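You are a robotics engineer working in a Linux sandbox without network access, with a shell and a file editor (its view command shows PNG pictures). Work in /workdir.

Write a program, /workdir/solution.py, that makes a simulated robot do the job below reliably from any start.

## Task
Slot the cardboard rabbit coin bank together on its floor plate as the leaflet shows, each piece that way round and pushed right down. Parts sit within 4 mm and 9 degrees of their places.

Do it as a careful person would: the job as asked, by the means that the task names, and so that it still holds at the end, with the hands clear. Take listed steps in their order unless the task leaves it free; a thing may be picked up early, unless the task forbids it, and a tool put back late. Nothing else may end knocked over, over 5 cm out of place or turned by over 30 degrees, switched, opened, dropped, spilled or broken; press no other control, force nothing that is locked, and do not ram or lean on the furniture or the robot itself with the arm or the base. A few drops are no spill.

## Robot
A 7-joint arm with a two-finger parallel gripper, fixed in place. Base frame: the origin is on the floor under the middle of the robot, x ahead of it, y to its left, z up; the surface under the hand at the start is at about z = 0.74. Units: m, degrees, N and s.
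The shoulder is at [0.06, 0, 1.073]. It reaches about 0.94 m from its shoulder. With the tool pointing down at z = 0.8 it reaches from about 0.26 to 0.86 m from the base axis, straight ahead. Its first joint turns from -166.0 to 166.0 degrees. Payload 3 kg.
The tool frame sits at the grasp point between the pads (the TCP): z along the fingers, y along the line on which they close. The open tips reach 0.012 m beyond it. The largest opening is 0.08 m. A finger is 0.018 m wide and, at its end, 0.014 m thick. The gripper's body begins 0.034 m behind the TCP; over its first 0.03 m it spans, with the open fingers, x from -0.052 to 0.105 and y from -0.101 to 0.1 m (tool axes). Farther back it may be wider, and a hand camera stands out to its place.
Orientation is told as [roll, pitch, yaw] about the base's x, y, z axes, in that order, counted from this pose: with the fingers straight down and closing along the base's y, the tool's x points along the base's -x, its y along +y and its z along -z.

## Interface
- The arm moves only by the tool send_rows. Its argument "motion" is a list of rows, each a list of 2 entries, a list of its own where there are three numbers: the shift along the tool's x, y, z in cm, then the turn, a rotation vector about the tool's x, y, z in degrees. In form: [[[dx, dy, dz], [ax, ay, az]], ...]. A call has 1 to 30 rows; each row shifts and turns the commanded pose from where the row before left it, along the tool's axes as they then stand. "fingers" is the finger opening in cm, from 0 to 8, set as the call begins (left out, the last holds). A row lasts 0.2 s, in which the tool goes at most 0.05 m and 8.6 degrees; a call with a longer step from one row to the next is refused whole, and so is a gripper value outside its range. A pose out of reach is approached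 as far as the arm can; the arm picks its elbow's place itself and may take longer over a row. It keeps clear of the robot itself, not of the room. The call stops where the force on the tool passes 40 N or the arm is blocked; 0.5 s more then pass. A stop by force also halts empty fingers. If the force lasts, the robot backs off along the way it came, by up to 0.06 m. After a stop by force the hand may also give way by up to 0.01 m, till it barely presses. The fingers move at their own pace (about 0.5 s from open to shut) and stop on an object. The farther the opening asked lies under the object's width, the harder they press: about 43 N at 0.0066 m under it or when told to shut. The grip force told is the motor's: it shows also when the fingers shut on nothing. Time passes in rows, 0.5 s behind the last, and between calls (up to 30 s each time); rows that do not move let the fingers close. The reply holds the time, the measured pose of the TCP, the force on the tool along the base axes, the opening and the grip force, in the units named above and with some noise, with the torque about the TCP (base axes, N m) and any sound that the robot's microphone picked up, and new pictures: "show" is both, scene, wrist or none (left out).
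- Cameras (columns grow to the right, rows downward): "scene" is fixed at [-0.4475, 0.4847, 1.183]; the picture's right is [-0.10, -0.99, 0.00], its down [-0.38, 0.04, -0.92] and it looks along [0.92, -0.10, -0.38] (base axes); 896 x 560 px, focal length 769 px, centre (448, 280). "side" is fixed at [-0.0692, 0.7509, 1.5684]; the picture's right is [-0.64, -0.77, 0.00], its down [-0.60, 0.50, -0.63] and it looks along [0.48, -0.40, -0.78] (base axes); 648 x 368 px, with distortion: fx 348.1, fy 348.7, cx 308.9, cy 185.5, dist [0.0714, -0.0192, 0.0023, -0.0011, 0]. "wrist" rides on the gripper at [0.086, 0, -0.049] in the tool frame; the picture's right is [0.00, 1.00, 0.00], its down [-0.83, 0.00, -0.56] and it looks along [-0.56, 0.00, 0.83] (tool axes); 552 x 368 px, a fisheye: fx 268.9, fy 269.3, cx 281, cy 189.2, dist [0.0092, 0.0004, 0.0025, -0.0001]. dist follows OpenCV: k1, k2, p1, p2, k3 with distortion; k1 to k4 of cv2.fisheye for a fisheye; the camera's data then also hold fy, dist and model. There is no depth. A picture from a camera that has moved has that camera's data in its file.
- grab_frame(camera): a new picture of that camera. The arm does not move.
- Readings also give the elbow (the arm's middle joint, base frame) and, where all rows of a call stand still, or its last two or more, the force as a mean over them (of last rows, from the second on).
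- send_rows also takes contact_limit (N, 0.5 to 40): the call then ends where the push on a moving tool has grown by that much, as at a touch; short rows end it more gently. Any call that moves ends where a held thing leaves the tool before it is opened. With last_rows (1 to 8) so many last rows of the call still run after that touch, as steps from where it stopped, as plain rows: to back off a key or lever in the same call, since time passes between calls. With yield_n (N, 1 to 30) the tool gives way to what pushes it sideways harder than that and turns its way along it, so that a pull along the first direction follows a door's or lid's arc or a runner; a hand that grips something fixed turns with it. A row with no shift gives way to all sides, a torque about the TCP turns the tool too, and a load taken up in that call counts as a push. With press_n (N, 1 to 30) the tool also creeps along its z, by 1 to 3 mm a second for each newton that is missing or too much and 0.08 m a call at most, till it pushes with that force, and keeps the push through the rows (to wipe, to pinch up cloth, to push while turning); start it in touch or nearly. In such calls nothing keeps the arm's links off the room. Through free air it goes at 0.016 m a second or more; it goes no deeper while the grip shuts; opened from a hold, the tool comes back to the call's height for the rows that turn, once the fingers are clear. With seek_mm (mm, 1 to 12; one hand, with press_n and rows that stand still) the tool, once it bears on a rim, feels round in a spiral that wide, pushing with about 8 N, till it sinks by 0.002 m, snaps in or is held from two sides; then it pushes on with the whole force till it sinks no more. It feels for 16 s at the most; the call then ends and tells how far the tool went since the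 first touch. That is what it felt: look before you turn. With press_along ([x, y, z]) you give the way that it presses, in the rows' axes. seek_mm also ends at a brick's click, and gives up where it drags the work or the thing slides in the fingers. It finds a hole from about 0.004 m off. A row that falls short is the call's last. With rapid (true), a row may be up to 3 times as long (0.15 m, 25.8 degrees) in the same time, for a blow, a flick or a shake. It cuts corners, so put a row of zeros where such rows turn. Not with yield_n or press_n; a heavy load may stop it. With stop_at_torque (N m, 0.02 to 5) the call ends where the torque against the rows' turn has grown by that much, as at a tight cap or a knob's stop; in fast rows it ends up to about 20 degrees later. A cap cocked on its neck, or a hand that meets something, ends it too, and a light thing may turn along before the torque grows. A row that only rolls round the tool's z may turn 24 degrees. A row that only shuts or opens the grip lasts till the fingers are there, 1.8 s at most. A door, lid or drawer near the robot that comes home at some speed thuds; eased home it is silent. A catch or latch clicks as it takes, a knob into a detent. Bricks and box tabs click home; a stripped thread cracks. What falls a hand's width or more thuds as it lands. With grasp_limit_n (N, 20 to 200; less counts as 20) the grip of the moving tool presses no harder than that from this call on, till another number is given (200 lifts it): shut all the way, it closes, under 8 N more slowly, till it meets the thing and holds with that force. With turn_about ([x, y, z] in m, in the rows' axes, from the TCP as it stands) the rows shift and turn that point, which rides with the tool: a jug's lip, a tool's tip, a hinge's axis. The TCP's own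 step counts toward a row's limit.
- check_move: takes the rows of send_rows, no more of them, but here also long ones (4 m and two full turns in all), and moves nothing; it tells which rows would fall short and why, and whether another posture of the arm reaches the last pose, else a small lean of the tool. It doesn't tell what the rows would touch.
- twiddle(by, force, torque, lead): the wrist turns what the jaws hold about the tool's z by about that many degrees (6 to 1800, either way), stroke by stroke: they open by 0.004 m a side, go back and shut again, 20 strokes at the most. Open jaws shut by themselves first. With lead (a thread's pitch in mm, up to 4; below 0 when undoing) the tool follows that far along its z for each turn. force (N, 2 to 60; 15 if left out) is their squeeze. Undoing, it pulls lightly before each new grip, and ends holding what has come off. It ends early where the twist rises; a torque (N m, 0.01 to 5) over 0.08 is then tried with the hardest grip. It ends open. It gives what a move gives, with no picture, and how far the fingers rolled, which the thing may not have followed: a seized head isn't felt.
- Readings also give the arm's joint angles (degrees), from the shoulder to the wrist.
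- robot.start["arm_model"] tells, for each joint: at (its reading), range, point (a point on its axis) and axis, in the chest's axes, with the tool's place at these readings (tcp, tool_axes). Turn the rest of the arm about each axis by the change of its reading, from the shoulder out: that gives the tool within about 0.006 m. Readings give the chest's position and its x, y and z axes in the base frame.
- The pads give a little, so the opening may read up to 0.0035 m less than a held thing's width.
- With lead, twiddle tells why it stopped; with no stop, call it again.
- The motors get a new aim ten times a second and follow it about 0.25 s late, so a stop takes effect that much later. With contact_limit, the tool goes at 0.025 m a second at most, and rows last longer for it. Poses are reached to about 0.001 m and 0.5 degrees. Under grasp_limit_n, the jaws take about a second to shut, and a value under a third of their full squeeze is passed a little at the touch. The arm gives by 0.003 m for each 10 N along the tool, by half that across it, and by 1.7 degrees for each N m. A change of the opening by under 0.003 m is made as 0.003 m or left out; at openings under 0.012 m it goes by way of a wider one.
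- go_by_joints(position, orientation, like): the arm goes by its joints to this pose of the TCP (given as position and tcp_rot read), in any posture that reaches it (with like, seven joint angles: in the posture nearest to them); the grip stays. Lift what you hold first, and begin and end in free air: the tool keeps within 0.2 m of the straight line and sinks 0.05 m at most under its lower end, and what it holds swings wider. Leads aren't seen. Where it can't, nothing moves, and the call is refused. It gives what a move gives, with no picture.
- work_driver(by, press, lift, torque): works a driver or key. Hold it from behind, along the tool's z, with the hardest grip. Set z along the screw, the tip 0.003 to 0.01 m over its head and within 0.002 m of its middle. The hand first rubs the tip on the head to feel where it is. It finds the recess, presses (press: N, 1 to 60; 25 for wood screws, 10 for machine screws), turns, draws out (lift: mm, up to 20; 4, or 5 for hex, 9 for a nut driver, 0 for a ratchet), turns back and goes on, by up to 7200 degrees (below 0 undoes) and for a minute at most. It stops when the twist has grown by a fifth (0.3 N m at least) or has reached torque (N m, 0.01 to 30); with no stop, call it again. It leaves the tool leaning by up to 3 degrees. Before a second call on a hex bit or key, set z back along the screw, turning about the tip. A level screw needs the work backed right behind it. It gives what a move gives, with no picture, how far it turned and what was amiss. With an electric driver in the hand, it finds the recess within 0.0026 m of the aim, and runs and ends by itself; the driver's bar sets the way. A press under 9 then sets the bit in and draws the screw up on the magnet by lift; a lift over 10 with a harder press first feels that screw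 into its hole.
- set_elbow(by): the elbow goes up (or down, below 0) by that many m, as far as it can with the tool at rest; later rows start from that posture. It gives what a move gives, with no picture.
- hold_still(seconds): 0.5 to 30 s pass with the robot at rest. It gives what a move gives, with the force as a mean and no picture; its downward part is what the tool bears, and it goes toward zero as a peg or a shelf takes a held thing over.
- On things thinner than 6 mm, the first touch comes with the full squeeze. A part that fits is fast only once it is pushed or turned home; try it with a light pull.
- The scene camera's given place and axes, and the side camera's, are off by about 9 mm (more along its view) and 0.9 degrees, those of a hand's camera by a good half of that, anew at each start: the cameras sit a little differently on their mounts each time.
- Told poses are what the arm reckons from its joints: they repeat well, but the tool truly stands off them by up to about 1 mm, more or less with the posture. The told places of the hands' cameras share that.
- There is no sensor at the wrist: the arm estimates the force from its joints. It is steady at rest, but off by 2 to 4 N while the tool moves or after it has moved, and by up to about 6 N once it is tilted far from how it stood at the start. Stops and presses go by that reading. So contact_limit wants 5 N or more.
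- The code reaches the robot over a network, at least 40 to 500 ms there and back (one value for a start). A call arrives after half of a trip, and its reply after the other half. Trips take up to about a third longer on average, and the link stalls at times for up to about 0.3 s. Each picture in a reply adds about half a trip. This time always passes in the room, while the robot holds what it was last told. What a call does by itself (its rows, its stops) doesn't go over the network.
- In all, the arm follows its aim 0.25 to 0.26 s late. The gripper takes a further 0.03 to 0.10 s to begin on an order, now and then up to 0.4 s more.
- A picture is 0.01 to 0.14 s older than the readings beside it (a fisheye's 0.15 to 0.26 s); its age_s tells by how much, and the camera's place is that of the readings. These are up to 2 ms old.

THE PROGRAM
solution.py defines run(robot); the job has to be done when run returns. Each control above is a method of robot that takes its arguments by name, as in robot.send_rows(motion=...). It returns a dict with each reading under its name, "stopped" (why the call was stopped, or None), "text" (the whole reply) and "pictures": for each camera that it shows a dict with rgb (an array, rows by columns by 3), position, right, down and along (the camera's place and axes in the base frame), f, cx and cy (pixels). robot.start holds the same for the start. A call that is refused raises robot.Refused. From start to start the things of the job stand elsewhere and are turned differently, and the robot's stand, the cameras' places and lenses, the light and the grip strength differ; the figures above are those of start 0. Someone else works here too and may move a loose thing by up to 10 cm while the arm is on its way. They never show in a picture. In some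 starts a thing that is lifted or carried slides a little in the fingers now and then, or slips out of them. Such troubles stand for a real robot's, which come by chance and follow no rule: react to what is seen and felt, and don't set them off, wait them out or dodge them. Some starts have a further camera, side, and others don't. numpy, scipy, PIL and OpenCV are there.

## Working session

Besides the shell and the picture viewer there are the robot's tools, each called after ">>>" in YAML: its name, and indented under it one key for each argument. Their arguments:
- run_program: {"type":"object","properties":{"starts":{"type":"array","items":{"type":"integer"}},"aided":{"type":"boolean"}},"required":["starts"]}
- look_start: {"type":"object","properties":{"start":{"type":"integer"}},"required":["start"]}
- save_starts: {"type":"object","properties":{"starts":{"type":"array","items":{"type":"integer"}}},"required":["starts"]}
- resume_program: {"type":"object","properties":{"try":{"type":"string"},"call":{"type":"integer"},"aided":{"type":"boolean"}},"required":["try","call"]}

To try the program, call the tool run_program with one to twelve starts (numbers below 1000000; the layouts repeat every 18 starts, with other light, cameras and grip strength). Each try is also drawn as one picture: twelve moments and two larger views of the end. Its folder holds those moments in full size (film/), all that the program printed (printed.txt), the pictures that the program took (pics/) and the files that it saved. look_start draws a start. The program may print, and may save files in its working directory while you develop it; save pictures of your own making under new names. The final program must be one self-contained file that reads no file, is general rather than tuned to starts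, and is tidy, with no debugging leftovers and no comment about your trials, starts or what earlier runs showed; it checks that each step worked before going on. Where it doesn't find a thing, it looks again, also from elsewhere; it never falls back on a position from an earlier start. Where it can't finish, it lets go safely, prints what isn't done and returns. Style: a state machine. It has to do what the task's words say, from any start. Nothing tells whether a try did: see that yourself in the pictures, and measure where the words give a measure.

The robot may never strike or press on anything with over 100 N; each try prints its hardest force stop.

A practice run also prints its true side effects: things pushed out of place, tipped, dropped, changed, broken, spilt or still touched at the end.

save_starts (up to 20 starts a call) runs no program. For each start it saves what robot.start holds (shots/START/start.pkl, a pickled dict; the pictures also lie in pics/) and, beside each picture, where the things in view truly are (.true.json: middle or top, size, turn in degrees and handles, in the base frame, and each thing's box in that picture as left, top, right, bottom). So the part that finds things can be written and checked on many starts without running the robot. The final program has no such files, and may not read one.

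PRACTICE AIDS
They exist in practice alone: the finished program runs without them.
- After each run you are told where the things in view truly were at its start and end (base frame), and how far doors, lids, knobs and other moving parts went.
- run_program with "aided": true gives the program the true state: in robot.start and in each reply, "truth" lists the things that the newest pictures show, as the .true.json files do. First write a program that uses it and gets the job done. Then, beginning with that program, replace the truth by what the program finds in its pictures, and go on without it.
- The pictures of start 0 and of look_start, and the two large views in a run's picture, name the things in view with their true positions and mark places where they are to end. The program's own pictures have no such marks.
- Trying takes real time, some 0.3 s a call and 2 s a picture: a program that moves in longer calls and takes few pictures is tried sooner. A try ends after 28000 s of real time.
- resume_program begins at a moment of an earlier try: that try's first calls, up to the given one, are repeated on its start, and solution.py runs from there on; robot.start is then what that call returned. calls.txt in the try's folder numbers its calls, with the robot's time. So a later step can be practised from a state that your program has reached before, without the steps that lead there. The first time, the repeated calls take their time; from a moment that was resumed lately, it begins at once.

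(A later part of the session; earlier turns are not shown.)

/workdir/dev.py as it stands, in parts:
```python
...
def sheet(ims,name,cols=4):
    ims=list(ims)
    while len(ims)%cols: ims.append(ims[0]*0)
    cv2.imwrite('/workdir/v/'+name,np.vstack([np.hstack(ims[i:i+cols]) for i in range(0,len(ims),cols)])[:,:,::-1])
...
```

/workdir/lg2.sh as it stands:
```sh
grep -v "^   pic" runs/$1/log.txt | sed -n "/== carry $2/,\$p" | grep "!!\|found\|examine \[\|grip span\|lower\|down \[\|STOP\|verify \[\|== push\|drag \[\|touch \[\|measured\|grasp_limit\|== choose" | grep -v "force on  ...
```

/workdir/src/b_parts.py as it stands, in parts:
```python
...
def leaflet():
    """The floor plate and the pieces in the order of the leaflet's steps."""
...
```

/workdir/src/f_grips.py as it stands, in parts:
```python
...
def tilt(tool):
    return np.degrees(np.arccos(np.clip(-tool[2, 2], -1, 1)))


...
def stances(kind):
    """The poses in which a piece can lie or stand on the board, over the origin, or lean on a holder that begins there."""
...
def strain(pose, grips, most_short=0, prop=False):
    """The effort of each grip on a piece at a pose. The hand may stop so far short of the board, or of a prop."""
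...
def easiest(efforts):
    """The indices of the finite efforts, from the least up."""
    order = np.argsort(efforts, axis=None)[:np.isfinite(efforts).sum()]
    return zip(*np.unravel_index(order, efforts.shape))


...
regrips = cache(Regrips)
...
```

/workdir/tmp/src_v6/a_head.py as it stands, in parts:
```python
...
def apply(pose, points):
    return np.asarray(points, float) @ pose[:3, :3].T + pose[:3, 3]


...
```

```bash
cd /workdir && sed -n 341,650p src/g_job.py
```

```text
        pose, onward = ways.stances[stance], ways.grips_for(stance)
        short = shift(z=max(1.5 - lowest(pose @ grip.pose, wide(grip)), 0))
        tall = KDTree(world[world[:, 2] > PROP_HEIGHT + 1])
        radius = norm(apply(pose, kind.rim)[:, :2], axis=1).max()
        spots, margin = (props(self.fixtures), 1) if propped(pose) else (bare_spots(radius, world), 4)
        for place in (spot @ pose for spot in spots):
            if (tall.query(apply(place, kind.rim))[0].min() > 6 and self.fits(world, margin, short @ place, grip)
                    and any(self.fits(world, margin, place, other) for other in onward)):
                return short @ place
        return None

    def grasp(self):
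        piece, grip = self.piece, self.grip
        self.mind_elbow()
        tool, self.taken = piece.pose @ grip.pose, piece.pose
        between = apply(inv(grip.pose), piece.kind.rim)
        above = tool @ shift(z=min(between[abs(between[:, 0]) < 20, 2].min() - 20, -20))
        self.look(*self.way_to(above), fingers=wide(grip) / 10)
        self.go((tool, 5), contact_limit=10)
        for _ in range(3):
            if not self.feel(fingers=0, grasp_limit_n=200 if grip.span == CARD else 20):
                break
            self.go(fingers=wide(grip) / 10)
            self.go((tool, 5), contact_limit=10)
        off = untwist(inv(self.here) @ tool)
        self.hold = twist(off * (1, 0, 1, 0, 1, 0)) @ inv(grip.pose)
        if not self.holding:
            raise Surprise("not in the fingers")
        self.held, self.measures = self.picture(), 0
        return self.carry if self.aside is None else self.stand_aside

    def place(self):
        """The piece's seat as the pieces that it slots into really stand."""
        piece, planned, real = self.piece, [], []
        for other in self.pieces:
            if other.name in piece.into:
                foot = apply(other.seat, apply(inv(other.seat), piece.seat[:3, 3]) * (1, 0, 1))
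                joint = [foot, foot + (0, 0, piece.kind.entry)]
                planned += list(apply(inv(piece.seat), joint))
                real += list(apply(other.pose @ inv(other.seat), joint))
        six = solve(lambda six: (apply(piece.seat @ twist(six), planned) - real).ravel(), np.zeros(6), 20, rounds=2)
        return piece.seat @ twist(six)

    def carry_to(self, pose):
        """Lifts the piece out of where it is, takes it to a pose and looks at it there."""
        lifted = shift(z=25) @ self.aim
        goal = pose @ inv(self.hold)
        clear = self.clear_height(self.aim, goal)
        view = self.look((lifted, SLOW), (raised(lifted, clear), FAST), (raised(goal, clear), FAST), (goal, 25))
        if not self.holding:
            raise Surprise("it left the fingers")
        view.pose = self.camera @ self.mount
        return view

    def carry(self):
        """Takes the piece over its seat and checks that it has not moved in the fingers."""
        kind = self.piece.kind
        view = self.carry_to(displaced(self.place(), kind.way[0]))
        if self.measures >= MOST_MEASURES:
            return self.insert
        if self.grip.span != CARD:
            return self.reseat(*find_pinched(view, kind, self.hold), 3) or self.insert
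        alike = likeness(self.held, view, kind, self.hold)
        self.note("alike", self.hold, self.hold, alike)  #DBG
        return self.measure if alike < (0.25 if self.measures else 0.7) else self.insert

    def reseat(self, hold, share, least):
        """Takes on a measured hold if the piece has moved by more than the least, and then gives the next state."""
        piece = self.piece
        self.measured(hold, share)  #DBG
        if share < 0.35:
            raise Surprise("not seen in the fingers")
        if apart(piece.kind, hold, self.hold) < least:
            return None
        self.hold, self.grip = hold, Grip(inv(hold), self.grip.span)
        self.measures += self.grip.span != CARD
        reaches = self.fits(cloud(self.bodies(piece)), -3, shift(z=piece.kind.drop) @ piece.seat, self.grip)
        return self.carry if reaches else self.recover

    def showing(self):
        """Two tool poses, half a turn apart, in which the fixed camera sees the held piece against the bare board."""
        view, options = self.scene, []
        view.pose = inv(self.board) @ view.told
        cover = view.cover(self.bodies(self.piece))
        ball = np.array(list(product(range(-45, 46, 15), range(-45, 46, 15), range(-75, 1, 15))))
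        for x, y in product(range(-350, 351, 50), range(-200, 0, 45)):
            spot = shift(x, y) @ upright(0)
            for height in self.clear_height(spot, spot) + np.array([10, 50]):
                away, points = (x, y, height) - view.pose[:3, 3], ball + (x, y, height)
                pixels = view.project(points)
                flaw = sample(cover, pixels).mean() + 0.5 * (~view.against_board(points)).mean() + norm(away) / 2000
                bearing = np.degrees(np.arctan2(away[1], away[0]))
                options += [(flaw, [shift(x, y, height) @ upright(bearing + askew + half) for half in (0, 180)])
                            for askew in (70, 110) if view.shows(pixels).all()]
        options.sort(key=lambda option: option[0])
        return next((tools for _, tools in options if self.room(*tools) > 8), [])

    def measure(self):
        """Shows the piece to the fixed camera from both sides, to find how it now sits in the fingers."""
        piece, views, covers = self.piece, [], []
        self.measures += 1
        for tool in self.showing():
            view = self.scene_picture(*([(tool, FAST)] if views else self.way_to(tool)))
            covers.append(view.cover(self.bodies(piece)))
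            view.pose, view.board_warmth = inv(self.arm.pose) @ view.told, self.scene.board_warmth
            views.append(view)
        if not views:
            raise Surprise("no place to show it")
        self.held, blocked, self.blocked = self.picture(), self.blocked, False
        return self.reseat(*find_hold(views, covers, piece.kind, self.hold), 0 if blocked else 3) or self.carry

    def insert(self):
        """Feels the piece down, a little aside where it is blocked."""
        kind, place = self.piece.kind, self.place()
        if kind.way[1:]:
            self.go(*[(displaced(place, six) @ inv(self.hold), 4) for six in kind.way[1:]], contact_limit=14)
        tool = place @ inv(self.hold)
        up = place[:3, abs(place[2, :3]).argmax()]
        up = up * np.sign(up[2])
        along = unit(np.cross(tool[:3, 1], up))
        for x, y in PROBES:
            aside = x * along + y * np.cross(up, along)
            if x or y:
                self.go((shift(*up * 3) @ self.aim, SLOW), (shift(*aside + up * (self.felt + 3)) @ tool, SLOW))
            self.feel((shift(*aside + up * (kind.drop or -2.5)) @ tool, CREEP), contact_limit=8)
            self.felt = (self.here - tool)[:3, 3] @ up
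            self.note("lower", shift(*aside) @ tool, self.here, self.felt)  #DBG
            if not self.holding:
                raise Surprise("it left the fingers")
            if self.felt < kind.slotted:
                return self.release
        if kind is BACK and self.felt < 20:
            return self.release
        if self.measures >= MOST_MEASURES or self.grip.span != CARD:
            raise Surprise("blocked")
        self.blocked = True
        self.go((shift(*up * kind.entry) @ self.aim, SLOW))
        return self.measure

    def let_go(self, pose, away, opening):
        """Opens the fingers and draws them off the piece, which is left at a pose."""
        self.go(fingers=opening / 10)
        self.piece.pose, self.hold = pose, None
        self.go((away, SLOW))

    def release(self):
        piece = self.piece
        place = piece.seat if piece.into[0] in ("muzzle", "face") else self.place()
        self.go((shift(z=max(piece.kind.drop, self.felt)) @ place @ inv(self.hold), SLOW))
        if self.grip.span == CARD:
            self.let_go(place, shift(z=45) @ self.aim, CARD + 4.5)
        else:
            self.let_go(place, self.aim @ shift(z=-45), 80 if self.grip.span > 55 else wide(self.grip))
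        return self.press if piece.kind.drop else self.verify

    def press(self):
        """Pushes down, with shut fingertips, a piece that the hand could not take all the way."""
        piece = self.piece
        top = piece.kind.rim[abs(piece.kind.rim[:, 0]) < 2, 2].max()
        touch = shift(*apply(piece.pose, (0, 0, top))) @ turn(y=-15) @ upright(0) @ shift(z=-12)
        self.look(*self.way_to(touch @ shift(z=-15)), fingers=0)
        self.feel((shift(z=-5) @ touch, CREEP), contact_limit=8)
        self.note("press", touch, self.here, 0)  #DBG
        self.go((touch @ shift(z=-25), SLOW))
        return self.verify

    def at_home(self, pose):
        off = untwist(pose @ inv(self.piece.seat))
        way = middle(self.piece.kind, pose) - middle(self.piece.kind, self.piece.seat)
        return way[2] < 2 and norm(way) < 4 and norm(off[3:]) < 8

    def verify(self):
        """Looks whether the piece is right down, and how the pieces that will bear others stand."""
        piece = self.piece
        views = self.look_from(self.eyes_on(piece, 2))
        guesses = [nearest_twin(piece.kind, piece.pose, piece.seat)] + [shift(z=up) @ self.place() for up in (0, 4, 8)]
        fits = [fit_outline(views, piece.kind, guess, SEATED, self.bodies(piece)) for guess in guesses]
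        for pose, share in fits:  #DBG
            self.note("verify", piece.seat, pose, share)  #DBG
        pose, share = max(fits, key=lambda fit: fit[1] + 0.1 * self.at_home(fit[0]))
        if share < 0.3 or not self.at_home(pose):
            raise Surprise("not seen in its place")
        piece.seated, piece.pose = True, self.place()
        for other in self.pieces:
            if other.seated and other.kind in (PAW, MUZZLE, FACE):
                pose, share = fit_outline(views, other.kind, other.pose, SEATED, self.bodies(other))
                self.note("bearer " + other.name, other.seat, pose, share)  #DBG
                if share > 0.5:
                    other.pose = pose
        return self.choose

    # ------------------------------------------------------------ setbacks

    def recover(self):
        """Gets the hand clear and finds the board anew."""
        piece = self.piece
        if self.hold is not None and not self.holding:
            piece.pose, self.hold = self.here @ self.hold, None
        self.arm.aim = self.arm.pose
        if self.hold is None and self.arm.opening < 15:
            self.go(fingers=1.5)
        self.feel((shift(z=25 + (piece.kind.entry if self.holding else 10)) @ self.aim, SLOW))
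        self.mind_elbow()
        if self.resume == self.locate:
            return self.locate
        self.find_again()
        if not self.holding:
            return self.resume
        world = cloud(self.bodies(piece))
        places = (self.free_place(self.grip, stance, world) for stance in regrips(piece).stances_for(self.grip))
        self.aside = next((place for place in places if place is not None), None)
        return self.carry if self.aside is None else self.stand_aside

    def stand_aside(self):
        """Leaves the piece on the board, where it can be seen and gripped anew."""
        self.carry_to(shift(z=35) @ self.aside)
        self.feel((shift(z=-2) @ self.aside @ inv(self.hold), CREEP), contact_limit=6)
        self.note("down", self.aside @ inv(self.hold), self.here, 0)  #DBG
        self.let_go(self.aside, self.aim @ shift(z=-45), wide(self.grip))
        return self.miss

    def drag(self):
        """Draws a piece that no grip can take toward the open board, under the shut fingertips."""
        piece = self.piece
        world = cloud(self.bodies(piece))
        options = product(ways_out(piece.kind, piece.pose, world)[:15],
                          islice((touch for touch in touches(piece.kind, piece.pose, world[::2]) if self.room(touch) > 3), 20))
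        way, touch = next((option for option in options if self.passes(world, *option)), (None, None))
        if touch is None:
            raise Surprise("no finger gets at it")
        self.note("drag", np.eye(4), shift(*way), tilt(touch))  #DBG
        self.look(*self.way_to(touch @ shift(z=-40)), fingers=0)
        self.feel((touch @ shift(z=-10), 5), (shift(z=-12) @ touch, CREEP), contact_limit=6)
        self.note("touch", touch, self.here, 0)  #DBG
        pressed = shift(z=-1.5) @ self.here
        self.feel((pressed, CREEP), (shift(*way) @ pressed, 4), contact_limit=14)
        piece.pose = shift(*(self.here - pressed)[:3, 3]) @ piece.pose
        self.go((self.aim @ shift(z=-40), SLOW))
        return self.miss

    def passes(self, world, way, touch):
        """Whether the shut hand can come to a touch, go a way from there and draw back at its end."""
        tools = [shift(*part * way) @ touch @ shift(z=-back)
                 for part, back in ((0.3, 0), (1, 0), (0.6, 0), (0, 20), (0, 40), (1, 40))]
        return all(clearance(tool, 0, world) > 0.5 for tool in tools) and self.room(*tools[1::3]) > 1

    def miss(self):
        """Lists where to look for the piece: round the place where it was last, then all over the board."""
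        piece = self.piece
        last = FLAT if piece.pose is None else piece.pose
        spot = middle(piece.kind, last)[:2]
        others = np.array(list(product(range(-320, 321, 160), (-130, 20))))
        self.spots = [spot, *others[np.argsort(norm(others - spot, axis=1))]]
        self.hints = [last, self.taken] + [shift(z=height) @ self.place() for height in np.arange(0, piece.kind.entry + 8, 5)]
        return self.search

    def search(self):
        """Looks for the piece from all round the next spot."""
        piece = self.piece
        if not self.spots:
            return self.push_back
        x, y = self.spots.pop(0)
        self.mind_elbow()
        eyes = self.eyes_round(np.array([x, y, 20]), 130, 200)
        if len(eyes) < 2:
            return self.search
        views = self.look_from(eyes[::max(round(len(eyes) / 5), 1)], fingers=8)
        box = (x - 140, y - 140, 0), (x + 140, y + 140, 210)
        pose = find_loose(views, piece.kind, self.bodies(piece), *box, self.hints, least=0.45)
        self.found(pose)  #DBG
        if pose is None:
            return self.search
        piece.pose = nearest_twin(piece.kind, pose, self.hints[0])
        return self.examine

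    def examine(self):
        """Takes a close look at a piece that was searched for."""
        piece, kind = self.piece, self.piece.kind
        views = self.look_from(self.eyes_on(piece, 3))
        spread = FREE if levelled(kind, piece.pose) is None else LYING
        pose, share = fit_outline(views, kind, piece.pose, spread, self.bodies(piece))
        self.note("examine", piece.pose, pose, share)  #DBG
        home = self.at_home(nearest_twin(kind, pose, piece.seat))
        if share < (0.35 if home else 0.45):
            piece.pose = self.hints[0]
            return self.search
        piece.pose = pose
        return self.verify if home else self.plan

    # ------------------------------------------------------------ the end

    def push_back(self):
        """Puts the board back where it was."""
        self.resume = self.push_back
        for _ in range(4):
            if self.drawn > 2.5:
                self.slide_board(shift(0, BOARD_Y[0], -3) @ turn(x=5), self.drawn)
        return self.leave

    def leave(self):
        """Puts down what the hand still holds and takes the hand clear."""
        if self.holding:
            low = shift(0, -140, 14) @ shift(*-self.aim[:3, 3]) @ self.aim
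            self.feel(*self.way_to(raised(low, 130)))
            self.feel((low, 5), contact_limit=8)
            self.feel(fingers=wide(self.grip) / 10)
        self.feel((raised(self.aim, 330), FAST))
        return None
```

```bash
cd /workdir && for r in 400 402 403 404; do echo "### $r"; sh lg2.sh 036_start$r "near foot" 30; done; echo; sh lg2.sh 036_start400 "far foot" 30
```

```text
### 400
 call 20 {'show': 'wrist'} t 1013 F [-0.2, -0.6, 2] w 0 16 STOP . !! .
  1.64 0.86 [-258 -177 10] n [ -2 -61 79] ex 0 G 60 tool [-259 -183 18 30 -30 80] aside [ -10 -129 2 29 110 110] w 0.0594 21 down
  1.91 0.94 [ -0 -138 2] n [ -1 1 100] ex 0.76 G 28 tool [ -5 -132 16 65 -15 141] aside [331 -84 13 66 46 -66] w 0.0269 22 down
  1.50 0.80 [342 -70 14] n [50 15 85] ex 0.69 G 28 tool [360 -75 23 5 21 166] aside [331 -84 15 66 46 -66] w 0.0274 22 down
  1.29 0.52 [328 -61 6] n [13 28 95] ex 0.72 G 56 tool [331 -45 17 -3 5 -98] aside [ 12 -133 2 87 23 23] w 0.0173 0 w 0 17 !! not in the fingers
  1.61 0.76 [308 -38 7] n [ 0 1 100] ex 0.65 G 59 tool [306 -39 15 14 -22 65] aside [ 8 -127 7 80 46 46]
  1.62 0.77 [308 -38 7] n [ 1 2 100] ex 0.63
 drag [72 0 0 0 0 0] 25.0
 touch [ 2 -0 0 0 -0 -0] 0.0
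  1.61 0.76 [380 -38 7] n [ 0 2 100] ex 0.65 G 26 tool [384 -35 17 1 7 136] aside [ 2 -124 2 69 69 69] w 0.0246 22 down
  1.90 0.95 [ 2 -138 2] n [ 0 1 100] ex 0.77 G 27 tool [ 3 -123 16 19 19 -90] aside [331 -84 19 66 46 -66] w 0.0266 22 down
  1.94 0.97 [397 -48 2] n [ 1 -0 100] ex 0.85 G 30 tool [405 -57 13 -0 0 -57] aside [ -45 -150 2 80 -46 -46] w 0.0291 21 down
  1.93 0.97 [ -46 -135 2] n [ 0 -1 100] ex 0.76
== choose near foot

### 402
 call 20 {'show': 'wrist'} t 729 F [1.5, 2.1, -1] w 0 23 STOP . !! .
  1.93 0.96 [-224 -125 2] n [ -0 -0 -100] ex 0.82 G 26 tool [-220 -128 13 -0 -0 -158] aside [ -2 -124 2 -69 -69 69] w 0.0253 18 down
  1.92 0.96 [ -1 -139 2] n [ 0 -1 -100] ex 0 G 27 tool [ -4 -126 15 17 20 -79 ] aside [331 -73 19 -66 46 66] w 0.0249 17 down
  1.59 0.76 [316 -62 10] n [ 6 -59 -81] ex 0.88 G 60 tool [316 -59 16 -8 2 89] aside [ -12 -133 7 -29 -110 110] w 0.0595 17 down
  1.93 0.96 [ 3 -134 2] n [ 1 -0 -100] ex 0.88 G 28 tool [ -6 -135 16 61 -19 132] aside [331 -73 13 -66 46 66] w 0.0249 17 down
  1.37 0.77 [311 -68 13] n [ -4 -79 -61] ex 0.74 G 60 tool [311 -61 16 -3 -4 82] aside [ -2 -150 7 -69 -69 69] w 0.0595 18 down
  1.90 0.94 [ -1 -166 2] n [ 0 -1 -100] ex 0.85 G 27 tool [ -1 -152 15 19 19 -86] aside [331 -73 19 -66 46 66] w 0.0268 17 down
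  1.56 0.81 [325 -93 13] n [-51 74 -44] ex 0.91 G 59 tool [328 -99 17 43 -23 118] aside [331 -66 14 -11 -12 89] w 0.0585 19 down
  1.56 0.85 [331 -80 11] n [-76 0 -65] ex 0.95 G 59 tool [ 339 -81 18 -39 2 -172] aside [ -12 -133 7 -29 -110 110] w 0.0593 17 down
  1.93 0.96 [ 1 -134 2] n [ 1 -0 -100] ex 0.86 G 28 tool [ -7 -135 16 61 -19 133] aside [331 -73 13 -66 46 66] w 0.0247 17 down
  1.44 0.65 [314 -63 14] n [ 3 -100 1] ex 0.71
== choose near foot

### 403
 call 20 {'show': 'wrist'} t 470 F [0.1, -2.3, -0] w 0 31 STOP . !! .
  1.88 0.96 [-46 -96 2] n [ -1 0 -100] ex 0.87 G 60 tool [-45 -91 15 20 19 -93] aside [ 10 -129 2 -87 -23 23] w 0.059 18 down
  1.91 0.95 [ -0 -138 2] n [ -0 -0 -100] ex 0.84 G 28 tool [ 4 -132 15 10 -49 22] aside [-154 -169 13 -12 74 -9] w 0.0245 20 down
  1.26 0.79 [-157 -154 12] n [ -0 1 -100] ex 0 G 27 tool [-157 -169 26 -16 20 76] aside [-123 -155 19 -66 46 66] w 0.0266 19 down
  0.89 0.46 [-137 -166 19] n [-18 55 -82] ex 0.32
  1.27 0.80 [-137 -164 14] n [ -6 11 -99] ex 0.56 G 26 tool [-136 -165 23 11 -48 29] aside [-178 -169 14 -12 74 -9] w 0.0004 0 !! not in the fingers
  1.80 0.87 [-101 -140 8] n [-18 -12 -98] ex 0.88 G 30 tool [ -85 -139 16 -15 -3 -155] aside [ -2 -124 2 -69 -69 69] w 0.0292 19 down
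  1.92 0.95 [ -1 -140 2] n [ 0 -1 -100] ex 0.88 G 27 tool [ -1 -126 15 19 19 -87] aside [-123 -155 19 -66 46 66] w 0.0266 19 down
  1.29 0.83 [-134 -163 12] n [ -1 -1 -100] ex 0.64 G 56 tool [-134 -167 24 0 0 95 ] aside [ -12 -133 2 -29 -110 110] w 0.0562 18 down
  1.92 0.96 [ 1 -135 2] n [ 1 -0 -100] ex 0 G 26 tool [ -2 -136 16 67 -11 146] aside [-355 -84 16 49 69 -84] w 0.0245 19 down
  1.72 0.82 [-352 -63 10] n [ 25 -56 -79] ex 0.79 G 59 tool [-353 -59 17 15 -9 113] aside [-124 -147 14 -11 -12 89] w 0 4 !! not in the fingers
  1.86 0.92 [-353 -36 2] n [ 0 0 -100] ex 0.88
== choose near foot

### 404
 call 20 {'show': 'wrist'} t 464 F [-2.3, 0.3, 1] w 0 17 STOP . !! .
  1.75 0.79 [-158 -106 14] n [ -3 100 2] ex 0.66
 drag [104 -28 0 0 0 0 ] 25.0
 touch [ 1 0 -3 -0 0 0] 0.0
  1.79 0.93 [-157 -102 2] n [ -0 -9 -100] ex 0.84 G 60 tool [-157 -102 13 -1 -1 -83] aside [ -8 -127 2 -52 -90 90] w 0.0591 18 down
  1.93 0.97 [ 0 -139 2] n [ 0 -1 -100] ex 0.84 G 27 tool [ -7 -129 15 12 22 -58] aside [332 -73 19 -66 46 66] w 0.0267 18 down
  1.24 0.74 [326 -79 21] n [-70 4 -71] ex 0.82 G 26 tool [334 -81 26 22 -5 17] aside [332 -73 14 -66 46 66] w 0.0246 18 down
  1.54 0.79 [325 -91 11] n [-17 74 -65] ex 0.91 G 59 tool [326 -97 18 16 21 -74] aside [ -8 -127 7 -52 -90 90] w 0.0589 18 down
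  1.91 0.96 [ -1 -139 2] n [ 1 -1 -100] ex 0.85 G 27 tool [ -9 -130 15 12 22 -57] aside [332 -73 19 -66 46 66] w 0.0269 18 down
  1.60 0.83 [326 -93 11] n [-43 63 -64] ex 0.89 G 59 tool [ 330 -102 17 54 -29 118] aside [ -2 -124 2 -69 -69 69] w 0.0584 18 down
  1.91 0.95 [ -5 -140 2] n [ 0 -1 -100] ex 0.82 G 27 tool [ -7 -126 15 18 20 -81] aside [332 -73 19 -66 46 66] w 0.0269 18 down
  1.28 0.75 [328 -78 20] n [-67 -3 -74] ex 0.78 G 26 tool [335 -79 26 20 -8 24] aside [332 -73 14 -66 46 66] w 0.0248 18 down
  1.28 0.77 [326 -81 21] n [-69 13 -71] ex 0.85
== choose near foot


 call 20 {'show': 'wrist'} t 359 F [-0.7, 0.8, 0] w 0 15 STOP . !! .
  1.73 0.89 [-107 -70 2] n [ 0 -0 100] ex 0.79 G 60 tool [-107 -68 13 0 0 72] aside [ -10 -129 2 29 110 110] w 0.059 22 down
  1.92 0.96 [ 0 -137 2] n [ -1 1 100] ex 0.74 G 28 tool [ -5 -132 16 66 -13 143] aside [331 -84 13 66 46 -66] w 0.0256 21 down
  1.59 0.81 [319 -92 12] n [ 1 -73 69] ex 0.84 G 59 tool [ 319 -100 15 -4 -1 -90] aside [ -10 -129 7 29 110 110] w 0.0582 21 down
  1.90 0.94 [ -0 -138 2] n [ -1 1 100] ex 0.78 G 28 tool [ -5 -132 16 65 -14 142] aside [331 -84 13 66 46 -66] w 0 17 !! not in the fingers
  1.94 0.97 [ -3 -133 2] n [ -1 0 100] ex 0.79 G 30 tool [ -18 -133 13 -0 -0 -22] aside [ 2 -124 2 69 69 69] w 0.0291 21 down
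  1.91 0.95 [ 2 -140 2] n [ 0 1 100] ex 0.76 G 27 tool [ 2 -125 16 19 19 -88] aside [331 -84 19 66 46 -66] w 0 16 !! not in the fingers
  1.91 0.95 [ -4 -139 3] n [ -7 1 100] ex 0.89 G 19 tool [ -6 -157 14 1 3 85] aside [ 2 -124 2 69 69 69] w 0.0182 22 down
  1.93 0.96 [ 1 -139 2] n [ 0 1 100] ex 0.78 G 27 tool [ 1 -125 16 19 19 -88] aside [331 -84 19 66 46 -66] w 0.0248 22 down
  1.46 0.73 [334 -89 18] n [ 44 -49 75] ex 0.85 G 26 tool [339 -92 24 15 -20 -19 ] aside [331 -84 14 66 46 -66] w 0.0245 22 down
  1.46 0.83 [330 -80 18] n [61 6 79] ex 0.8
== choose far foot
```

```bash
cd /workdir && for r in 401 402 403 404 405; do echo "### $r"; sh lg2.sh 036_start$r "far foot" 16; done; for r in 401 405; do echo "### $r near"; sh lg2.sh 036_start$r "near foot" 16; done; cat t_plan.py
```

```text
### 401
 call 20 {'show': 'wrist'} t 418 F [-0.4, -2.1, 2] w 0 31 STOP . !! .
  0.31 0.42 [-70 190 10] n [ 11 -98 -15] ex 0.78 G 4 tool [ -98 -30 23 9 -0 -179] aside [ 0 -124 14 0 -0 90 ] w 0.0036 41 down
  1.85 0.89 [ 0 -140 14] n [-100 -1 3] ex 0.91 G 4 tool [ 1 -142 27 21 -18 88] aside None w 0.0031 40 L0
 verify [ 0 0 0 0 -0 -0] 0.74
 verify [ 0 0 0 0 -0 -0] 0.74
 verify [ 0 -0 3 0 -0 3] 0.46
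 verify [ 0 -0 7 -0 -0 7] 0.22
== choose far foot

### 402
 call 20 {'show': 'wrist'} t 356 F [1.6, 2.6, -1] w 0 22 STOP . !! .
  1.08 0.33 [-62 178 28] n [ 56 82 -11] ex 0.27
  -0.07 0.43 [-159 -163 9 ] n [-10 99 2] ex 0.3
  -0.13 0.37 [-53 52 20] n [ -6 100 -2]
== choose far foot

### 403
 call 20 {'show': 'wrist'} t 317 F [1.2, -2.1, -1] w 0 31 STOP . !! .
  0.54 0.53 [-160 -159 16] n [ 3 100 4] ex 0.78 G 4 tool [-162 -160 28 -0 -22 1] aside None w 0.0029 40 L0
 verify [ 0 -0 -0 0 -0 1] 0.71
 verify [ 0 -0 -0 0 -0 1] 0.71
 verify [ 0 -0 3 -0 -1 5] 0.35
 verify [ 0 -0 8 0 0 -1] 0.06
== choose far foot

### 404
 call 20 {'show': 'wrist'} t 345 F [0.5, 0.5, 2] w 0 17 STOP . !! .
  1.80 0.83 [-140 -119 14] n [ -1 100 1] ex 0.88 G 4 tool [-142 -119 27 1 -24 0] aside None w 0.0032 23 L1
 verify [ 0 -0 -0 0 -0 2] 0.47
 verify [ 0 -0 -0 0 -0 2] 0.47
 verify [ 0 -0 3 -0 -1 6] 0.25
 verify [ 0 0 8 0 0 -2] 0.04
== choose far foot

### 405
 call 20 {'show': 'wrist'} t 346 F [-1.6, -0.4, -1] w 0 30 STOP . !! .
  0.49 0.48 [-160 -155 19] n [-1 98 19] ex 0.38
  0.56 0.56 [-160 -159 15] n [ 4 100 4] ex 0 G 4 tool [-162 -160 28 -0 -22 0] aside None w 0.0032 38 L0
 verify [ 0 0 0 0 -0 -0] 0.81
 verify [ 0 0 0 0 -0 -0] 0.81
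 verify [ 0 -0 3 -0 -1 3] 0.5
 verify [ 0 -0 7 -0 -0 7] 0.25
== choose far foot

### 401 near
 call 20 {'show': 'wrist'} t 627 F [-1.0, -0.7, 1] w 0 31 STOP . !! .
  1.53 0.87 [-85 -68 14 ] n [ -1 100 2] ex 0.86 G 4 tool [-88 -68 26 1 -23 0] aside None w 0.0031 40 L-0
 verify [-0 -0 -0 0 0 0] 0.72
 verify [-0 -0 -0 0 0 0] 0.72
 verify [ 0 -0 3 -0 -1 3] 0.43
 verify [ 0 -0 8 -0 0 -3] 0.01
== choose near foot

### 405 near
 call 20 {'show': 'wrist'} t 507 F [0.1, 2.2, 0] w 0 30 STOP . !! .
  1.59 0.86 [-258 -175 11] n [ -1 -63 78] ex 0.73 G 60 tool [-258 -186 18 11 -12 88] aside [ -63 -135 2 -0 127 127] w 0 0 !! not in the fingers
  1.46 0.82 [-266 -173 12] n [ 1 -70 71] ex 0.73 G 59 tool [-266 -181 15 -4 -2 -90] aside [ -10 -129 7 29 110 110] w 0.0584 18 down
  1.90 0.94 [ -2 -139 2] n [ -1 1 100] ex 0.84 G 28 tool [ -7 -133 16 65 -14 142] aside [-165 -169 13 103 -17 -134] w 0.0248 17 down
  1.21 0.74 [-164 -155 12] n [ 0 -1 100] ex 0.65 G 27 tool [-166 -170 26 -22 16 104] aside [-354 -73 19 -49 69 84] w 0.0268 18 down !! out of reach
  1.67 0.82 [-352 -96 11] n [-33 -63 70] ex 0 G 59 tool [-356 -104 16 25 -40 57] aside [ 12 -133 2 87 23 23] w 0.0104 17 !! not in the fingers
  1.65 0.84 [-365 -89 14] n [-92 38 4] ex 0.86 G 4 tool [-366 -91 27 15 -21 66 ] aside None w 0.0032 39 L0
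 verify [0 0 0 0 0 1] 0.74
 verify [0 0 0 0 0 1] 0.74
 verify [ 0 -0 3 -0 -1 3] 0.52
 verify [ 0 -0 7 -0 -0 -1] 0.03
== choose near foot

from dev import *
import sys,time,types
r=types.SimpleNamespace(start=pickle.load(open('shots/%s/start.pkl'%sys.argv[1],'rb')))
j=Job(r); j.locate(); j.fixtures+=holders(); print(apply(inv(j.board),j.arm.points[1]))
name=lambda P:'flat' if abs(P[2,1])>.9 else '%d%s'%(np.degrees(np.arctan2(P[2,0],P[2,2])),'p' if abs(P[2,1])>.1 else '')
def slant(k,g):
    t=apply(inv(g.pose),k.skin); return np.degrees(np.arcsin(min(1,abs(g.pose[1,2]))))
rng=np.random.default_rng(int(sys.argv[1]))
for i in eval(sys.argv[2]):
    for n,p in enumerate(j.pieces[1:]): p.pose=p.seat if n<i else rest(n)
    p=j.piece=j.pieces[i+1]; k=p.kind
    starts=[shift(0,-140)@turn(z=rng.uniform(0,360))@s for s in list(stances(k))[:int(sys.argv[3])] for _ in range(int(sys.argv[4]) if sys.argv[4:] else 1)]
    out=[]; t=time.time(); E0=regrips(p).effort.copy(); F0=regrips(p).flaws.copy()
    for P in starts:
        p.pose=P; j.grasps=0; regrips(p).effort[:]=E0; regrips(p).flaws[:]=F0; steps=[]
        try:
            while len(steps)<5:
                if j.plan()==j.drag: steps.append('DRAG'); break
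                g='F' if j.grip.span==CARD else 'E%d/%d'%(j.grip.span,90-slant(k,j.grip))
                if j.aside is None: steps.append("ok%s t%d"%("" if any(j.grip is g for g in k.grips) else "[%s]"%g,tilt(p.pose@j.grip.pose))); break
                low=apply(j.aside,k.skin)[:,2].min(); steps.append('%s>%s%s'%(g,name(j.aside),'(+%d)'%low if low>2 else '')+('@%d,%d'%tuple(j.aside[:2,3]) if 'p' in name(j.aside) else ''))
                p.pose=shift(z=-low)@j.aside
        except Surprise: steps.append('NONE')
        out.append(name(P)+': '+' '.join(steps))
    print('%-10s'%p.name,round(time.time()-t),' | '.join(out),flush=True)
```

```bash
cd /workdir && export OMP_NUM_THREADS=1 && cat dev.py | head -30; cat > t_st.py <<'E'
from dev import *
for i in (7,9,11,12,14,15,6):
    p=leaflet()[i]; k=p.kind; R=regrips(p)
    print(p.name,k.centre.round(1))
    for n,s in enumerate(R.stances):
        if n==0: continue
        nm='flat' if abs(s[2,1])>.9 else '%d%s'%(np.degrees(np.arctan2(s[2,0],s[2,2])),'p' if abs(s[2,1])>.1 else '')
        print('   ',n,nm,'h %.1f'%apply(s,k.centre)[2],'effort %.0f'%R.effort[n],end=';')
    print()
p=leaflet()[7]; k=p.kind; R=regrips(p)
flat=R.stances[1]
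t=strain(flat,R.grips)+R.flaws
for n,s in enumerate(R.stances):
    tot=t+R.leavings[n]
    o=np.argsort(tot)[:3]
    print(n,[(round(R.grips[i].span),round(tilt(flat@R.grips[i].pose)),round(R.flaws[i]),round(tot[i],0)) for i in o])
E
python t_st.py
```

```text
import pickle,glob,os
for f in sorted(glob.glob('/workdir/src/[a-r]_*.py')): exec(compile(open(f).read(),f,'exec'))
np.set_printoptions(precision=2,suppress=True,linewidth=200)
def load(run):
    if os.path.exists(f'/workdir/runs/{run}/log.pkl'): return {l['tag']:l for l in pickle.load(open(f'/workdir/runs/{run}/log.pkl','rb'))}
    f=open(f'/workdir/runs/{run}/log.pks','rb'); L={}
    try:
        while 1: l=pickle.load(f); L[l['tag']]=l
    except (EOFError,pickle.UnpicklingError): return L
def world(l,but=None): return [(Slab(c,t),P) for c,t,P in l['fixtures']]+[(p.kind,P) for i,(p,P) in enumerate(zip(leaflet(),l['poses'])) if P is not None and i-1!=but]
def mkview(l,opening=None):
    v=View(l['pic'],l['tool'],l.get('opening',opening),l.get('cast',np.float32([1.03,1,0.93]))); v.pose=l['pose']; v.raw=l['pic']['rgb']; return v
def draw(v,bodies,others=(),z=4,half=70,label='',centre=None):
    c=v.project(apply(bodies[0][1],bodies[0][0].rim.mean(0))) if centre is None else np.array(centre,float)
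    M=np.array([[z,0,z*(half-c[0])],[0,z,z*(half-c[1])]]); im=cv2.warpAffine(v.raw,M,(2*half*z,)*2,flags=cv2.INTER_CUBIC)
    im=(255*(im/255.)**0.7).astype(np.uint8)
    for kind,pose in bodies:
        p,px,t,n=silhouette(v,kind,pose,[o for o in others if o[1] is not pose])
        if not len(p): continue
        off,cl=find_edges(v,px,t,n,1.5)
        for q,o,k in zip(px,off,cl): cv2.circle(im,tuple(np.int32((q-c+half)*z*16)),20,(0,255,0) if k>CLEAR_EDGE and abs(o)<0.8 else (255,0,0),-1,cv2.LINE_AA,4)
    cv2.putText(im,label,(5,18),0,0.55,(255,255,0),1); return im
def sheet(ims,name,cols=4):
    ims=list(ims)
    while len(ims)%cols: ims.append(ims[0]*0)
    cv2.imwrite('/workdir/v/'+name,np.vstack([np.hstack(ims[i:i+cols]) for i in range(0,len(ims),cols)])[:,:,::-1])
SRC=[(-180,80,16),(-325,80,16),(185,80,16),(325,80,16),(165,-80,10),(-160,-80,16),(-160,-160,10),(-260,-160,10),(160,-160,10),(250,-160,10),(-290,-80,10),(-175,0,20),(-300,0,16),(290,-80,10),(185,0,16),(270,0,16)]
KIT=leaflet()[1:]
def rest(i):
    k=KIT[i].kind; u,v,h=SRC[i]
far foot [-13.2   0.   -2.1]
    1 flat h 2.0 effort 193;    2 flat h 2.0 effort 193;    3 160 h 11.5 effort inf;    4 160p h 11.6 effort inf;    5 160p h 11.6 effort inf;    6 0 h 12.0 effort 3;    7 0p h 12.1 effort 294;    8 0p h 12.1 effort 294;    9 -74 h 25.9 effort 73;    10 -74p h 25.5 effort 73;    11 -74p h 25.5 effort 73;
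far paw [-12.1   0.   -1. ]
    1 flat h 2.0 effort 180;    2 flat h 2.0 effort 158;    3 -89 h 23.3 effort 115;    4 -89p h 23.0 effort 115;    5 -89p h 23.0 effort 115;    6 -177 h 16.7 effort 193;    7 -177p h 16.6 effort 201;    8 -177p h 16.6 effort 201;    9 29 h 16.4 effort 3;    10 29p h 16.3 effort 71;    11 29p h 16.3 effort 71;
carrot [4.2 0.  2.6]
    1 flat h 2.0 effort 196;    2 flat h 2.0 effort 196;    3 -94 h 54.1 effort 80;    4 171 h 12.0 effort 153;    5 171p h 12.1 effort 230;    6 171p h 12.1 effort 230;    7 4 h 11.8 effort 2;    8 4p h 11.9 effort inf;    9 4p h 11.9 effort inf;    10 -84 h 54.1 effort 73;
muzzle [-14.5   0.    5.5]
    1 flat h 2.0 effort 122;    2 flat h 2.0 effort 122;    3 38 h 32.5 effort 4;    4 -72 h 34.8 effort 90;    5 -122 h 38.8 effort 137;
whiskers [ 0.  0. -7.]
    1 flat h 2.0 effort 106;    2 flat h 2.0 effort 106;    3 0 h 14.2 effort 0;    4 0p h 14.2 effort 2;    5 0p h 14.2 effort 2;    6 -180 h 18.3 effort 276;    7 -180p h 18.2 effort 209;    8 -180p h 18.2 effort 209;
far ear [ 3.8  0.  25.2]
    1 flat h 2.0 effort 118;    2 flat h 2.0 effort 118;    3 -2 h 47.2 effort 0;    4 -78 h 14.6 effort 68;    5 -78p h 14.6 effort 80;    6 -78p h 14.6 effort 80;    7 94 h 14.5 effort 73;    8 94p h 14.5 effort 87;    9 94p h 14.5 effort 87;
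tail [15.9  0.  -7.8]
    1 flat h 2.0 effort 104;    2 flat h 2.0 effort 104;    3 89 h 26.9 effort 66;    4 89p h 26.4 effort 67;    5 89p h 26.4 effort 67;    6 35 h 19.5 effort 1;    7 35p h 19.3 effort 2;    8 35p h 19.3 effort 2;    9 -28 h 25.5 effort 14;    10 -28p h 25.1 effort 68;    11 -28p h 25.1 effort 68;    12 -71 h 26.5 effort 79;    13 -71p h 26.1 effort 80;    14 -71p h 26.1 effort 80;    15 -169 h 18.8 effort 148;    16 -169p h 18.7 effort 204;    17 -169p h 18.7 effort 204;
0 [(4, 90, 0, np.float64(inf)), (4, 90, 9, np.float64(inf)), (4, 90, 9, np.float64(inf))]
1 [(26, 0, 31, np.float64(91.0)), (26, 0, 31, np.float64(91.0)), (60, 0, 31, np.float64(91.0))]
2 [(4, 90, 0, np.float64(inf)), (4, 90, 9, np.float64(inf)), (4, 90, 9, np.float64(inf))]
3 [(4, 90, 0, np.float64(inf)), (4, 90, 9, np.float64(inf)), (4, 90, 9, np.float64(inf))]
4 [(60, 50, 60, np.float64(137.0)), (26, 155, 26, np.float64(inf)), (30, 25, 28, np.float64(inf))]
5 [(4, 90, 0, np.float64(inf)), (4, 90, 9, np.float64(inf)), (4, 90, 9, np.float64(inf))]
6 [(4, 90, 0, np.float64(inf)), (4, 90, 9, np.float64(inf)), (4, 90, 9, np.float64(inf))]
7 [(60, 25, 35, np.float64(115.0)), (60, 50, 49, np.float64(123.0)), (26, 155, 26, np.float64(inf))]
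8 [(4, 90, 0, np.float64(inf)), (4, 90, 9, np.float64(inf)), (4, 90, 9, np.float64(inf))]
9 [(4, 90, 0, np.float64(inf)), (4, 90, 9, np.float64(inf)), (4, 90, 9, np.float64(inf))]
10 [(28, 25, 38, np.float64(119.0)), (28, 50, 56, np.float64(124.0)), (29, 25, 56, np.float64(126.0))]
11 [(4, 90, 0, np.float64(inf)), (4, 90, 9, np.float64(inf)), (4, 90, 9, np.float64(inf))]
```

```bash
cd /workdir && for r in 400 401 402 403 404 405; do echo "### $r"; sh lg2.sh 036_start$r "whiskers" 14 | grep -v "^ verify"; done; echo; sh lg2.sh 036_start400 "near paw" 24;  grep -n "STOP" runs/036_start40[01]/log.txt | grep -v "STOP \.\|contact\|touch" | cut -c1-260 | head
```

```text
### 400

### 401
 call 25 {'show': 'wrist'} t 1539 F [-1.1, -0.5, 0] w 0 12 STOP . !! .
  1.70 0.84 [116 -35 3] n [-10 -6 -99] ex 0.67 G 50 tool [126 -41 13 1 -3 -4] aside [ 7 -138 2 -69 69 -69] w 0.0491 19 down
  1.72 0.78 [ 1 -137 2] n [ -0 -0 -100] ex 0.56 G 38 tool [ 13 -148 15 2 25 -12] aside [ 280 -159 21 -11 -11 89] w 0 22 !! not in the fingers
  1.70 0.76 [ -5 -140 2] n [ -0 -0 -100] ex 0.66 G 65 tool [ -3 -144 15 2 25 -13] aside [ 280 -159 24 11 -11 -89] w 0.0333 0 w 0 0 !! not in the fingers
  1.78 0.83 [ -4 -141 2] n [ -0 0 -100] ex 0.53 G 58 tool [ 3 -143 15 2 25 -13] aside [ 280 -159 21 -11 -11 89] w 0.0357 16 !! not in the fingers
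 call 5 {} t 1814 F [-0.4, 0.4, -0] w 0.0116 0 STOP stopped in row 3: the held thing left the tool
  1.69 0.75 [ -12 -135 2] n [ -0 0 -100] ex 0.58 G 58 tool [ -3 -142 15 8 24 -40] aside [ 280 -159 21 11 -11 -89] w 0.0399 0.4
  1.68 0.74 [ -8 -127 2] n [ -0 0 -100] ex 0.55 G 65 tool [ -8 -133 15 15 22 -67] aside None w 0.0175 0 !! not in the fingers
  1.71 0.77 [ -9 -124 2] n [ -0 0 -100] ex 0.55 G 71 tool [ -8 -124 15 11 23 -51] aside [ 280 -159 21 11 -11 -89] w 0 19 !! not in the fingers
  1.70 0.76 [ -6 -125 2] n [ 0 -0 100] ex 0.55 G 71 tool [ -5 -125 15 14 22 -62] aside [ 280 -159 21 -11 -11 89] w 0 0 w 0.0145 17 !! not in the fingers
  1.67 0.74 [ -5 -101 2] n [ -0 -0 -100] ex 0.51 G 32 tool [ -5 -102 13 -0 0 -91] aside [ 7 -138 2 69 69 69] w 0.0313 19 down
  1.60 0.68 [ 2 -137 2] n [ -0 -0 -100] ex 0.64
== choose whiskers

### 402
 call 25 {'show': 'wrist'} t 1828 F [0.4, 0.8, -1] w 0 0 STOP . !! .
  1.07 0.65 [191 -59 16] n [43 90 1] ex 0.73 G 58 tool [ 191 -59 28 0 1 -115] aside None w 0.0568 17.1
 measured [ 0 0 -1] 0.92 at [-81 0 187] L-1
== choose whiskers

### 403
 call 26 {'show': 'wrist'} t 1786 F [-0.3, -0.6, -0] w 0 32 STOP . !! .
  1.83 0.90 [240 -47 2] n [ 0 -0 -100] ex 0.69 G 71 tool [240 -48 13 -0 0 87] aside [ 7 -138 2 -69 69 -69] w 0.0706 17 down
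  1.84 0.90 [ 1 -137 2] n [ -0 0 -100] ex 0.76 G 38 tool [ 13 -147 16 2 25 -11 ] aside [ 190 -160 21 -11 -11 89] w 0 8 !! not in the fingers
  1.84 0.89 [ -6 -140 2] n [ -1 0 -100] ex 0.71 G 65 tool [ -5 -143 16 2 25 -11] aside [ 190 -160 24 11 -11 -89] w 0.0349 20 !! not in the fingers
 call 5 {} t 1983 F [0.3, -1.9, -1] w 0.0248 0 STOP stopped in row 3: the held thing left the tool
  1.85 0.92 [ -13 -164 2] n [ -0 -0 -100] ex 0.69 G 65 tool [ -7 -162 16 -7 24 32] aside [ 190 -160 24 -11 -11 89] w 0 13 !! not in the fingers
  1.61 0.90 [ -22 -187 2] n [ -0 0 -100] ex 0.78 G 58 tool [ -14 -190 16 2 25 -12] aside [ 190 -160 21 11 -11 -89] w 0 23 !! not in the fingers
  1.39 0.88 [ -69 -202 2] n [ -0 -0 -100] ex 0.83 G 64 tool [ -68 -203 15 -10 23 49] aside None w 0.0634 19.0
 measured [-0 -0 -1 ] 0.47 at [-91 1 170] 
 measured [-2 0 6] 0.47 at [-92 -3 169] 
 measured [ 0 1 -6] 0.44 at [-91 -3 172] L17 L18 L17 L17 L18 L18 L18 L18 L18 !! blocked down
  1.84 0.90 [ 4 -142 2] n [ -1 -0 -100] ex 0.84 G 32 tool [ 4 -143 13 0 0 90] aside [ -6 -141 2 80 -46 -46] w 0.0313 20 down
  1.83 0.90 [ 2 -136 2] n [ 1 0 -100] ex 0.68 G 58 tool [ -11 -145 16 13 -49 28] aside [ 160 -167 21 -15 0 0 ] w 0 20 !! not in the fingers
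  1.85 0.91 [ 25 -138 2] n [ 0 0 -100] ex 0.71 G 67 tool [ 25 -129 16 20 19 -90] aside None w 0.067 19.0

### 404
 call 25 {'show': 'wrist'} t 1724 F [-1.6, 2.2, 1] w 0 0 STOP . !! .
  0.45 0.50 [287 -76 20] n [-1 98 18] ex 0 G 58 tool [289 -80 29 10 14 -92] aside None w 0.0568 18.5
 measured [ 5 -1 -1] 0.41 at [-79 -1 186] down
  1.72 0.78 [ 14 -137 2] n [ -0 -0 -100] ex 0.71 G 38 tool [ 27 -147 15 1 25 -8] aside [ 280 -160 21 -11 -11 89] w 0 18 !! not in the fingers
  1.73 0.78 [ -1 -132 2] n [ -0 -0 -100] ex 0.74 G 32 tool [ 2 -129 13 -0 0 -53] aside [ 7 -138 2 69 69 69] w 0.0313 17 down
  1.68 0.75 [ 1 -138 2] n [ -0 -0 -100] ex 0.67 G 38 tool [ 14 -149 15 2 25 -12 ] aside [ 280 -160 21 11 -11 -89] w 0 18 !! not in the fingers
  1.71 0.76 [ -14 -129 2] n [ -0 -0 -100] ex 0.71 G 50 tool [ -16 -118 13 -0 -0 -109] aside [ -43 -138 2 -69 69 -69] w 0.0492 18 down
  1.75 0.79 [ -48 -138 2] n [ -0 -0 -100] ex 0.65 G 64 tool [ -52 -138 15 4 24 -20] aside None w 0.0633 19.4
 measured [-1 3 6] 0.54 at [-92 -1 169] 
 measured [-0 0 0] 0.53 at [-93 -2 173] L-3

### 405


 call 20 {'show': 'wrist'} t 2053 F [-2.7, 0.0, 1] w 0 17 STOP . !! .
  1.48 0.75 [ 236 -182 9] n [ -3 -41 91] ex 0.57 G 40 tool [ 236 -181 25 -2 -35 -62] aside [ 249 -169 13 118 -15 -120] w 0 12 !! not in the fingers
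  1.16 0.71 [ 249 -176 11] n [ -2 -48 88] ex 0.71 G 57 tool [ 248 -175 18 16 -17 83] aside [ -6 -148 7 52 -90 -90] w 0.0627 21 !! not in the fingers
  0.84 0.48 [327 -68 15] n [ 8 70 71] ex 0.35
  1.00 0.50 [324 -68 15 ] n [ 8 74 66] ex 0.25
  0.95 0.40 [320 -62 15] n [ 6 94 33] ex 0.27
  -0.16 0.34 [-52 -35 83] n [ 2 99 14] ex 0.82 G 37 tool [ -4 -145 16 7 23 -36] aside [ 283 -161 11 75 57 -58] w 0.0362 22 down
  1.20 0.78 [ 269 -159 12] n [ 1 -0 100] ex 0 G 53 tool [ 271 -173 21 16 21 -76] aside [ 280 -169 26 -11 -34 -91] w 0.0509 22 down
  1.53 0.77 [ 288 -159 12] n [55 -5 83] ex 0.87 G 57 tool [ 291 -159 19 3 -3 177] aside [ 280 -169 22 -11 -34 -91] w 0.0568 21 down
  1.39 0.77 [ 280 -159 19] n [96 0 29] ex 0.94 G 4 tool [ 278 -162 29 27 3 -85] aside [ -55 -129 23 30 -17 116]
  1.41 0.78 [ 280 -159 19] n [95 0 31] ex 0.92 G 4 tool [ 278 -161 29 28 2 -85 ] aside [ -55 -129 23 30 -17 116]
  1.56 0.89 [ 284 -159 11] n [49 -1 87] ex 0.92 G 46 tool [ 289 -167 24 14 -20 17] aside [ 240 -166 29 44 22 169 ] w 0.0453 22 down
  1.12 0.47 [326 -58 11] n [22 61 76] ex 0.19
  1.10 0.44 [327 -61 12] n [-23 -58 -78] ex 0.22
  0.99 0.72 [ 250 -166 19] n [ 1 -94 33] ex 0.79 G 4 tool [ 241 -161 37 -18 -10 2 ] aside [ 260 -166 22 -14 -29 3] w 0.0037 22 down
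  1.10 0.43 [327 -60 12] n [-24 -61 -76] ex 0.22
  1.14 0.45 [327 -60 12] n [-22 -58 -78] ex 0.22
  1.08 0.77 [ 249 -167 20 ] n [ -0 97 -26] ex 0.76

runs/036_start400/log.txt:861:   call 1 {'fingers': 0, 'grasp_limit_n': 20} t 1264.2 F [0.9, 0.4, 3.6] w 0.0173 0.5 j [40.0, 50.5, -24.4, 94.2, 35.9, 44.6, -39.8] STOP stopped in row 1: the force on the tool passed its limit at 40 N (the readings are from afte
runs/036_start400/log.txt:1143:   call 1 {'fingers': 0, 'grasp_limit_n': 20} t 1715.8 F [-0.2, 0.4, 2.5] w 0.0 0.1 j [36.6, 35.1, 5.0, 117.9, -142.7, 9.3, -44.4] STOP stopped in row 1: the force on the tool passed its limit at 40 N (the readings are from after
runs/036_start400/log.txt:1146:   call 1 {'fingers': 0, 'grasp_limit_n': 20} t 1719.0 F [2.4, -0.3, 2.3] w 0.0082 0.0 j [36.4, 35.2, 5.1, 117.6, -142.8, 8.9, -44.5] STOP stopped in row 1: the force on the tool passed its limit at 40 N (the readings are from af
runs/036_start400/log.txt:1149:   call 1 {'fingers': 0, 'grasp_limit_n': 20} t 1721.9 F [-0.1, -1.9, 5.1] w 0.0398 0.1 j [36.3, 35.1, 5.5, 117.9, -142.9, 9.7, -44.1] STOP stopped in row 1: the force on the tool passed its limit at 40 N (the readings are from a
runs/036_start401/log.txt:299:   call 1 {'fingers': 0, 'grasp_limit_n': 200} t 407.2 F [-1.3, -1.1, 2.5] w 0.0027 41.4 j [56.1, 38.1, 22.6, 112.6, -44.6, 54.7, -25.7] STOP stopped in row 1: the force on the tool passed its limit at 40 N (the readings are from 
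runs/036_start401/log.txt:1136:   call 1 {'fingers': 0, 'grasp_limit_n': 20} t 1745.8 F [-0.5, -1.3, 4.9] w 0.0333 0.1 j [33.2, 30.8, 21.4, 132.5, 53.1, 16.0, -121.7] STOP stopped in row 1: the force on the tool passed its limit at 40 N (the readings are from 
runs/036_start401/log.txt:1181:   call 5 {} t 1814.0 F [-0.4, 0.4, -0.9] w 0.0116 0.0 j [27.1, 29.8, 26.2, 134.0, 47.5, 15.3, -118.0] STOP stopped in row 3: the held thing left the tool; the commanded pose is now the measured one 
runs/036_start401/log.txt:1216:   call 1 {'fingers': 0, 'grasp_limit_n': 20} t 1869.0 F [-0.4, -0.6, 1.1] w 0.0399 0.4 j [18.2, 38.6, 41.5, 134.1, 63.2, -8.3, -109.4] STOP stopped in row 1: the force on the tool passed its limit at 40 N (the readings are from 
runs/036_start401/log.txt:1335:   call 1 {'fingers': 0, 'grasp_limit_n': 20} t 2052.8 F [-1.0, -1.5, 2.8] w 0.0 0.1 j [24.6, 39.3, 36.3, 136.2, 43.8, -19.1, -66.8] STOP stopped in row 1: the force on the tool passed its limit at 40 N (the readings are from aft
```

```bash
cd /workdir && export OMP_NUM_THREADS=1 && cat > t_w.py <<'E'
from dev import *
import sys
p=leaflet()[int(sys.argv[1])]; k=p.kind; R=regrips(p)
flat=R.stances[1]
t=strain(flat,R.grips)+R.flaws
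tot=t[None]+R.leavings+R.effort[:,None]
ims=[]; seen=[]
for n,i in easiest(tot):
    g=R.grips[i]
    if i in seen or tilt(flat@g.pose)<5: continue
    seen.append(i)
    im=np.full((330,400,3),255,np.uint8); px=lambda q:np.int32(np.c_[200+4*q[:,0],150-4*q[:,1]])
    cv2.polylines(im,[px(k.corners)],True,(0,0,0),1)
    for s in (-1,1):
        q=np.array(list(product(np.arange(-9,9.1,.25),[s*g.span/2],np.arange(0,12.1,.25)))); q=apply(g.pose,q); q=q[abs(q[:,1])<2]
        for a in px(q[:,::2]): cv2.circle(im,tuple(a),1,(255,0,0),-1)
    cv2.putText(im,'%.0f lean %d st %d e %.0f'%(g.span,round(tilt(flat@g.pose)),n,tot[n,i]),(5,20),0,.6,(0,0,255),1)
    ims.append(im)
    if len(ims)==16: break
sheet(ims,'w.png')
E
python t_w.py 14
```

```text
(no output)
```

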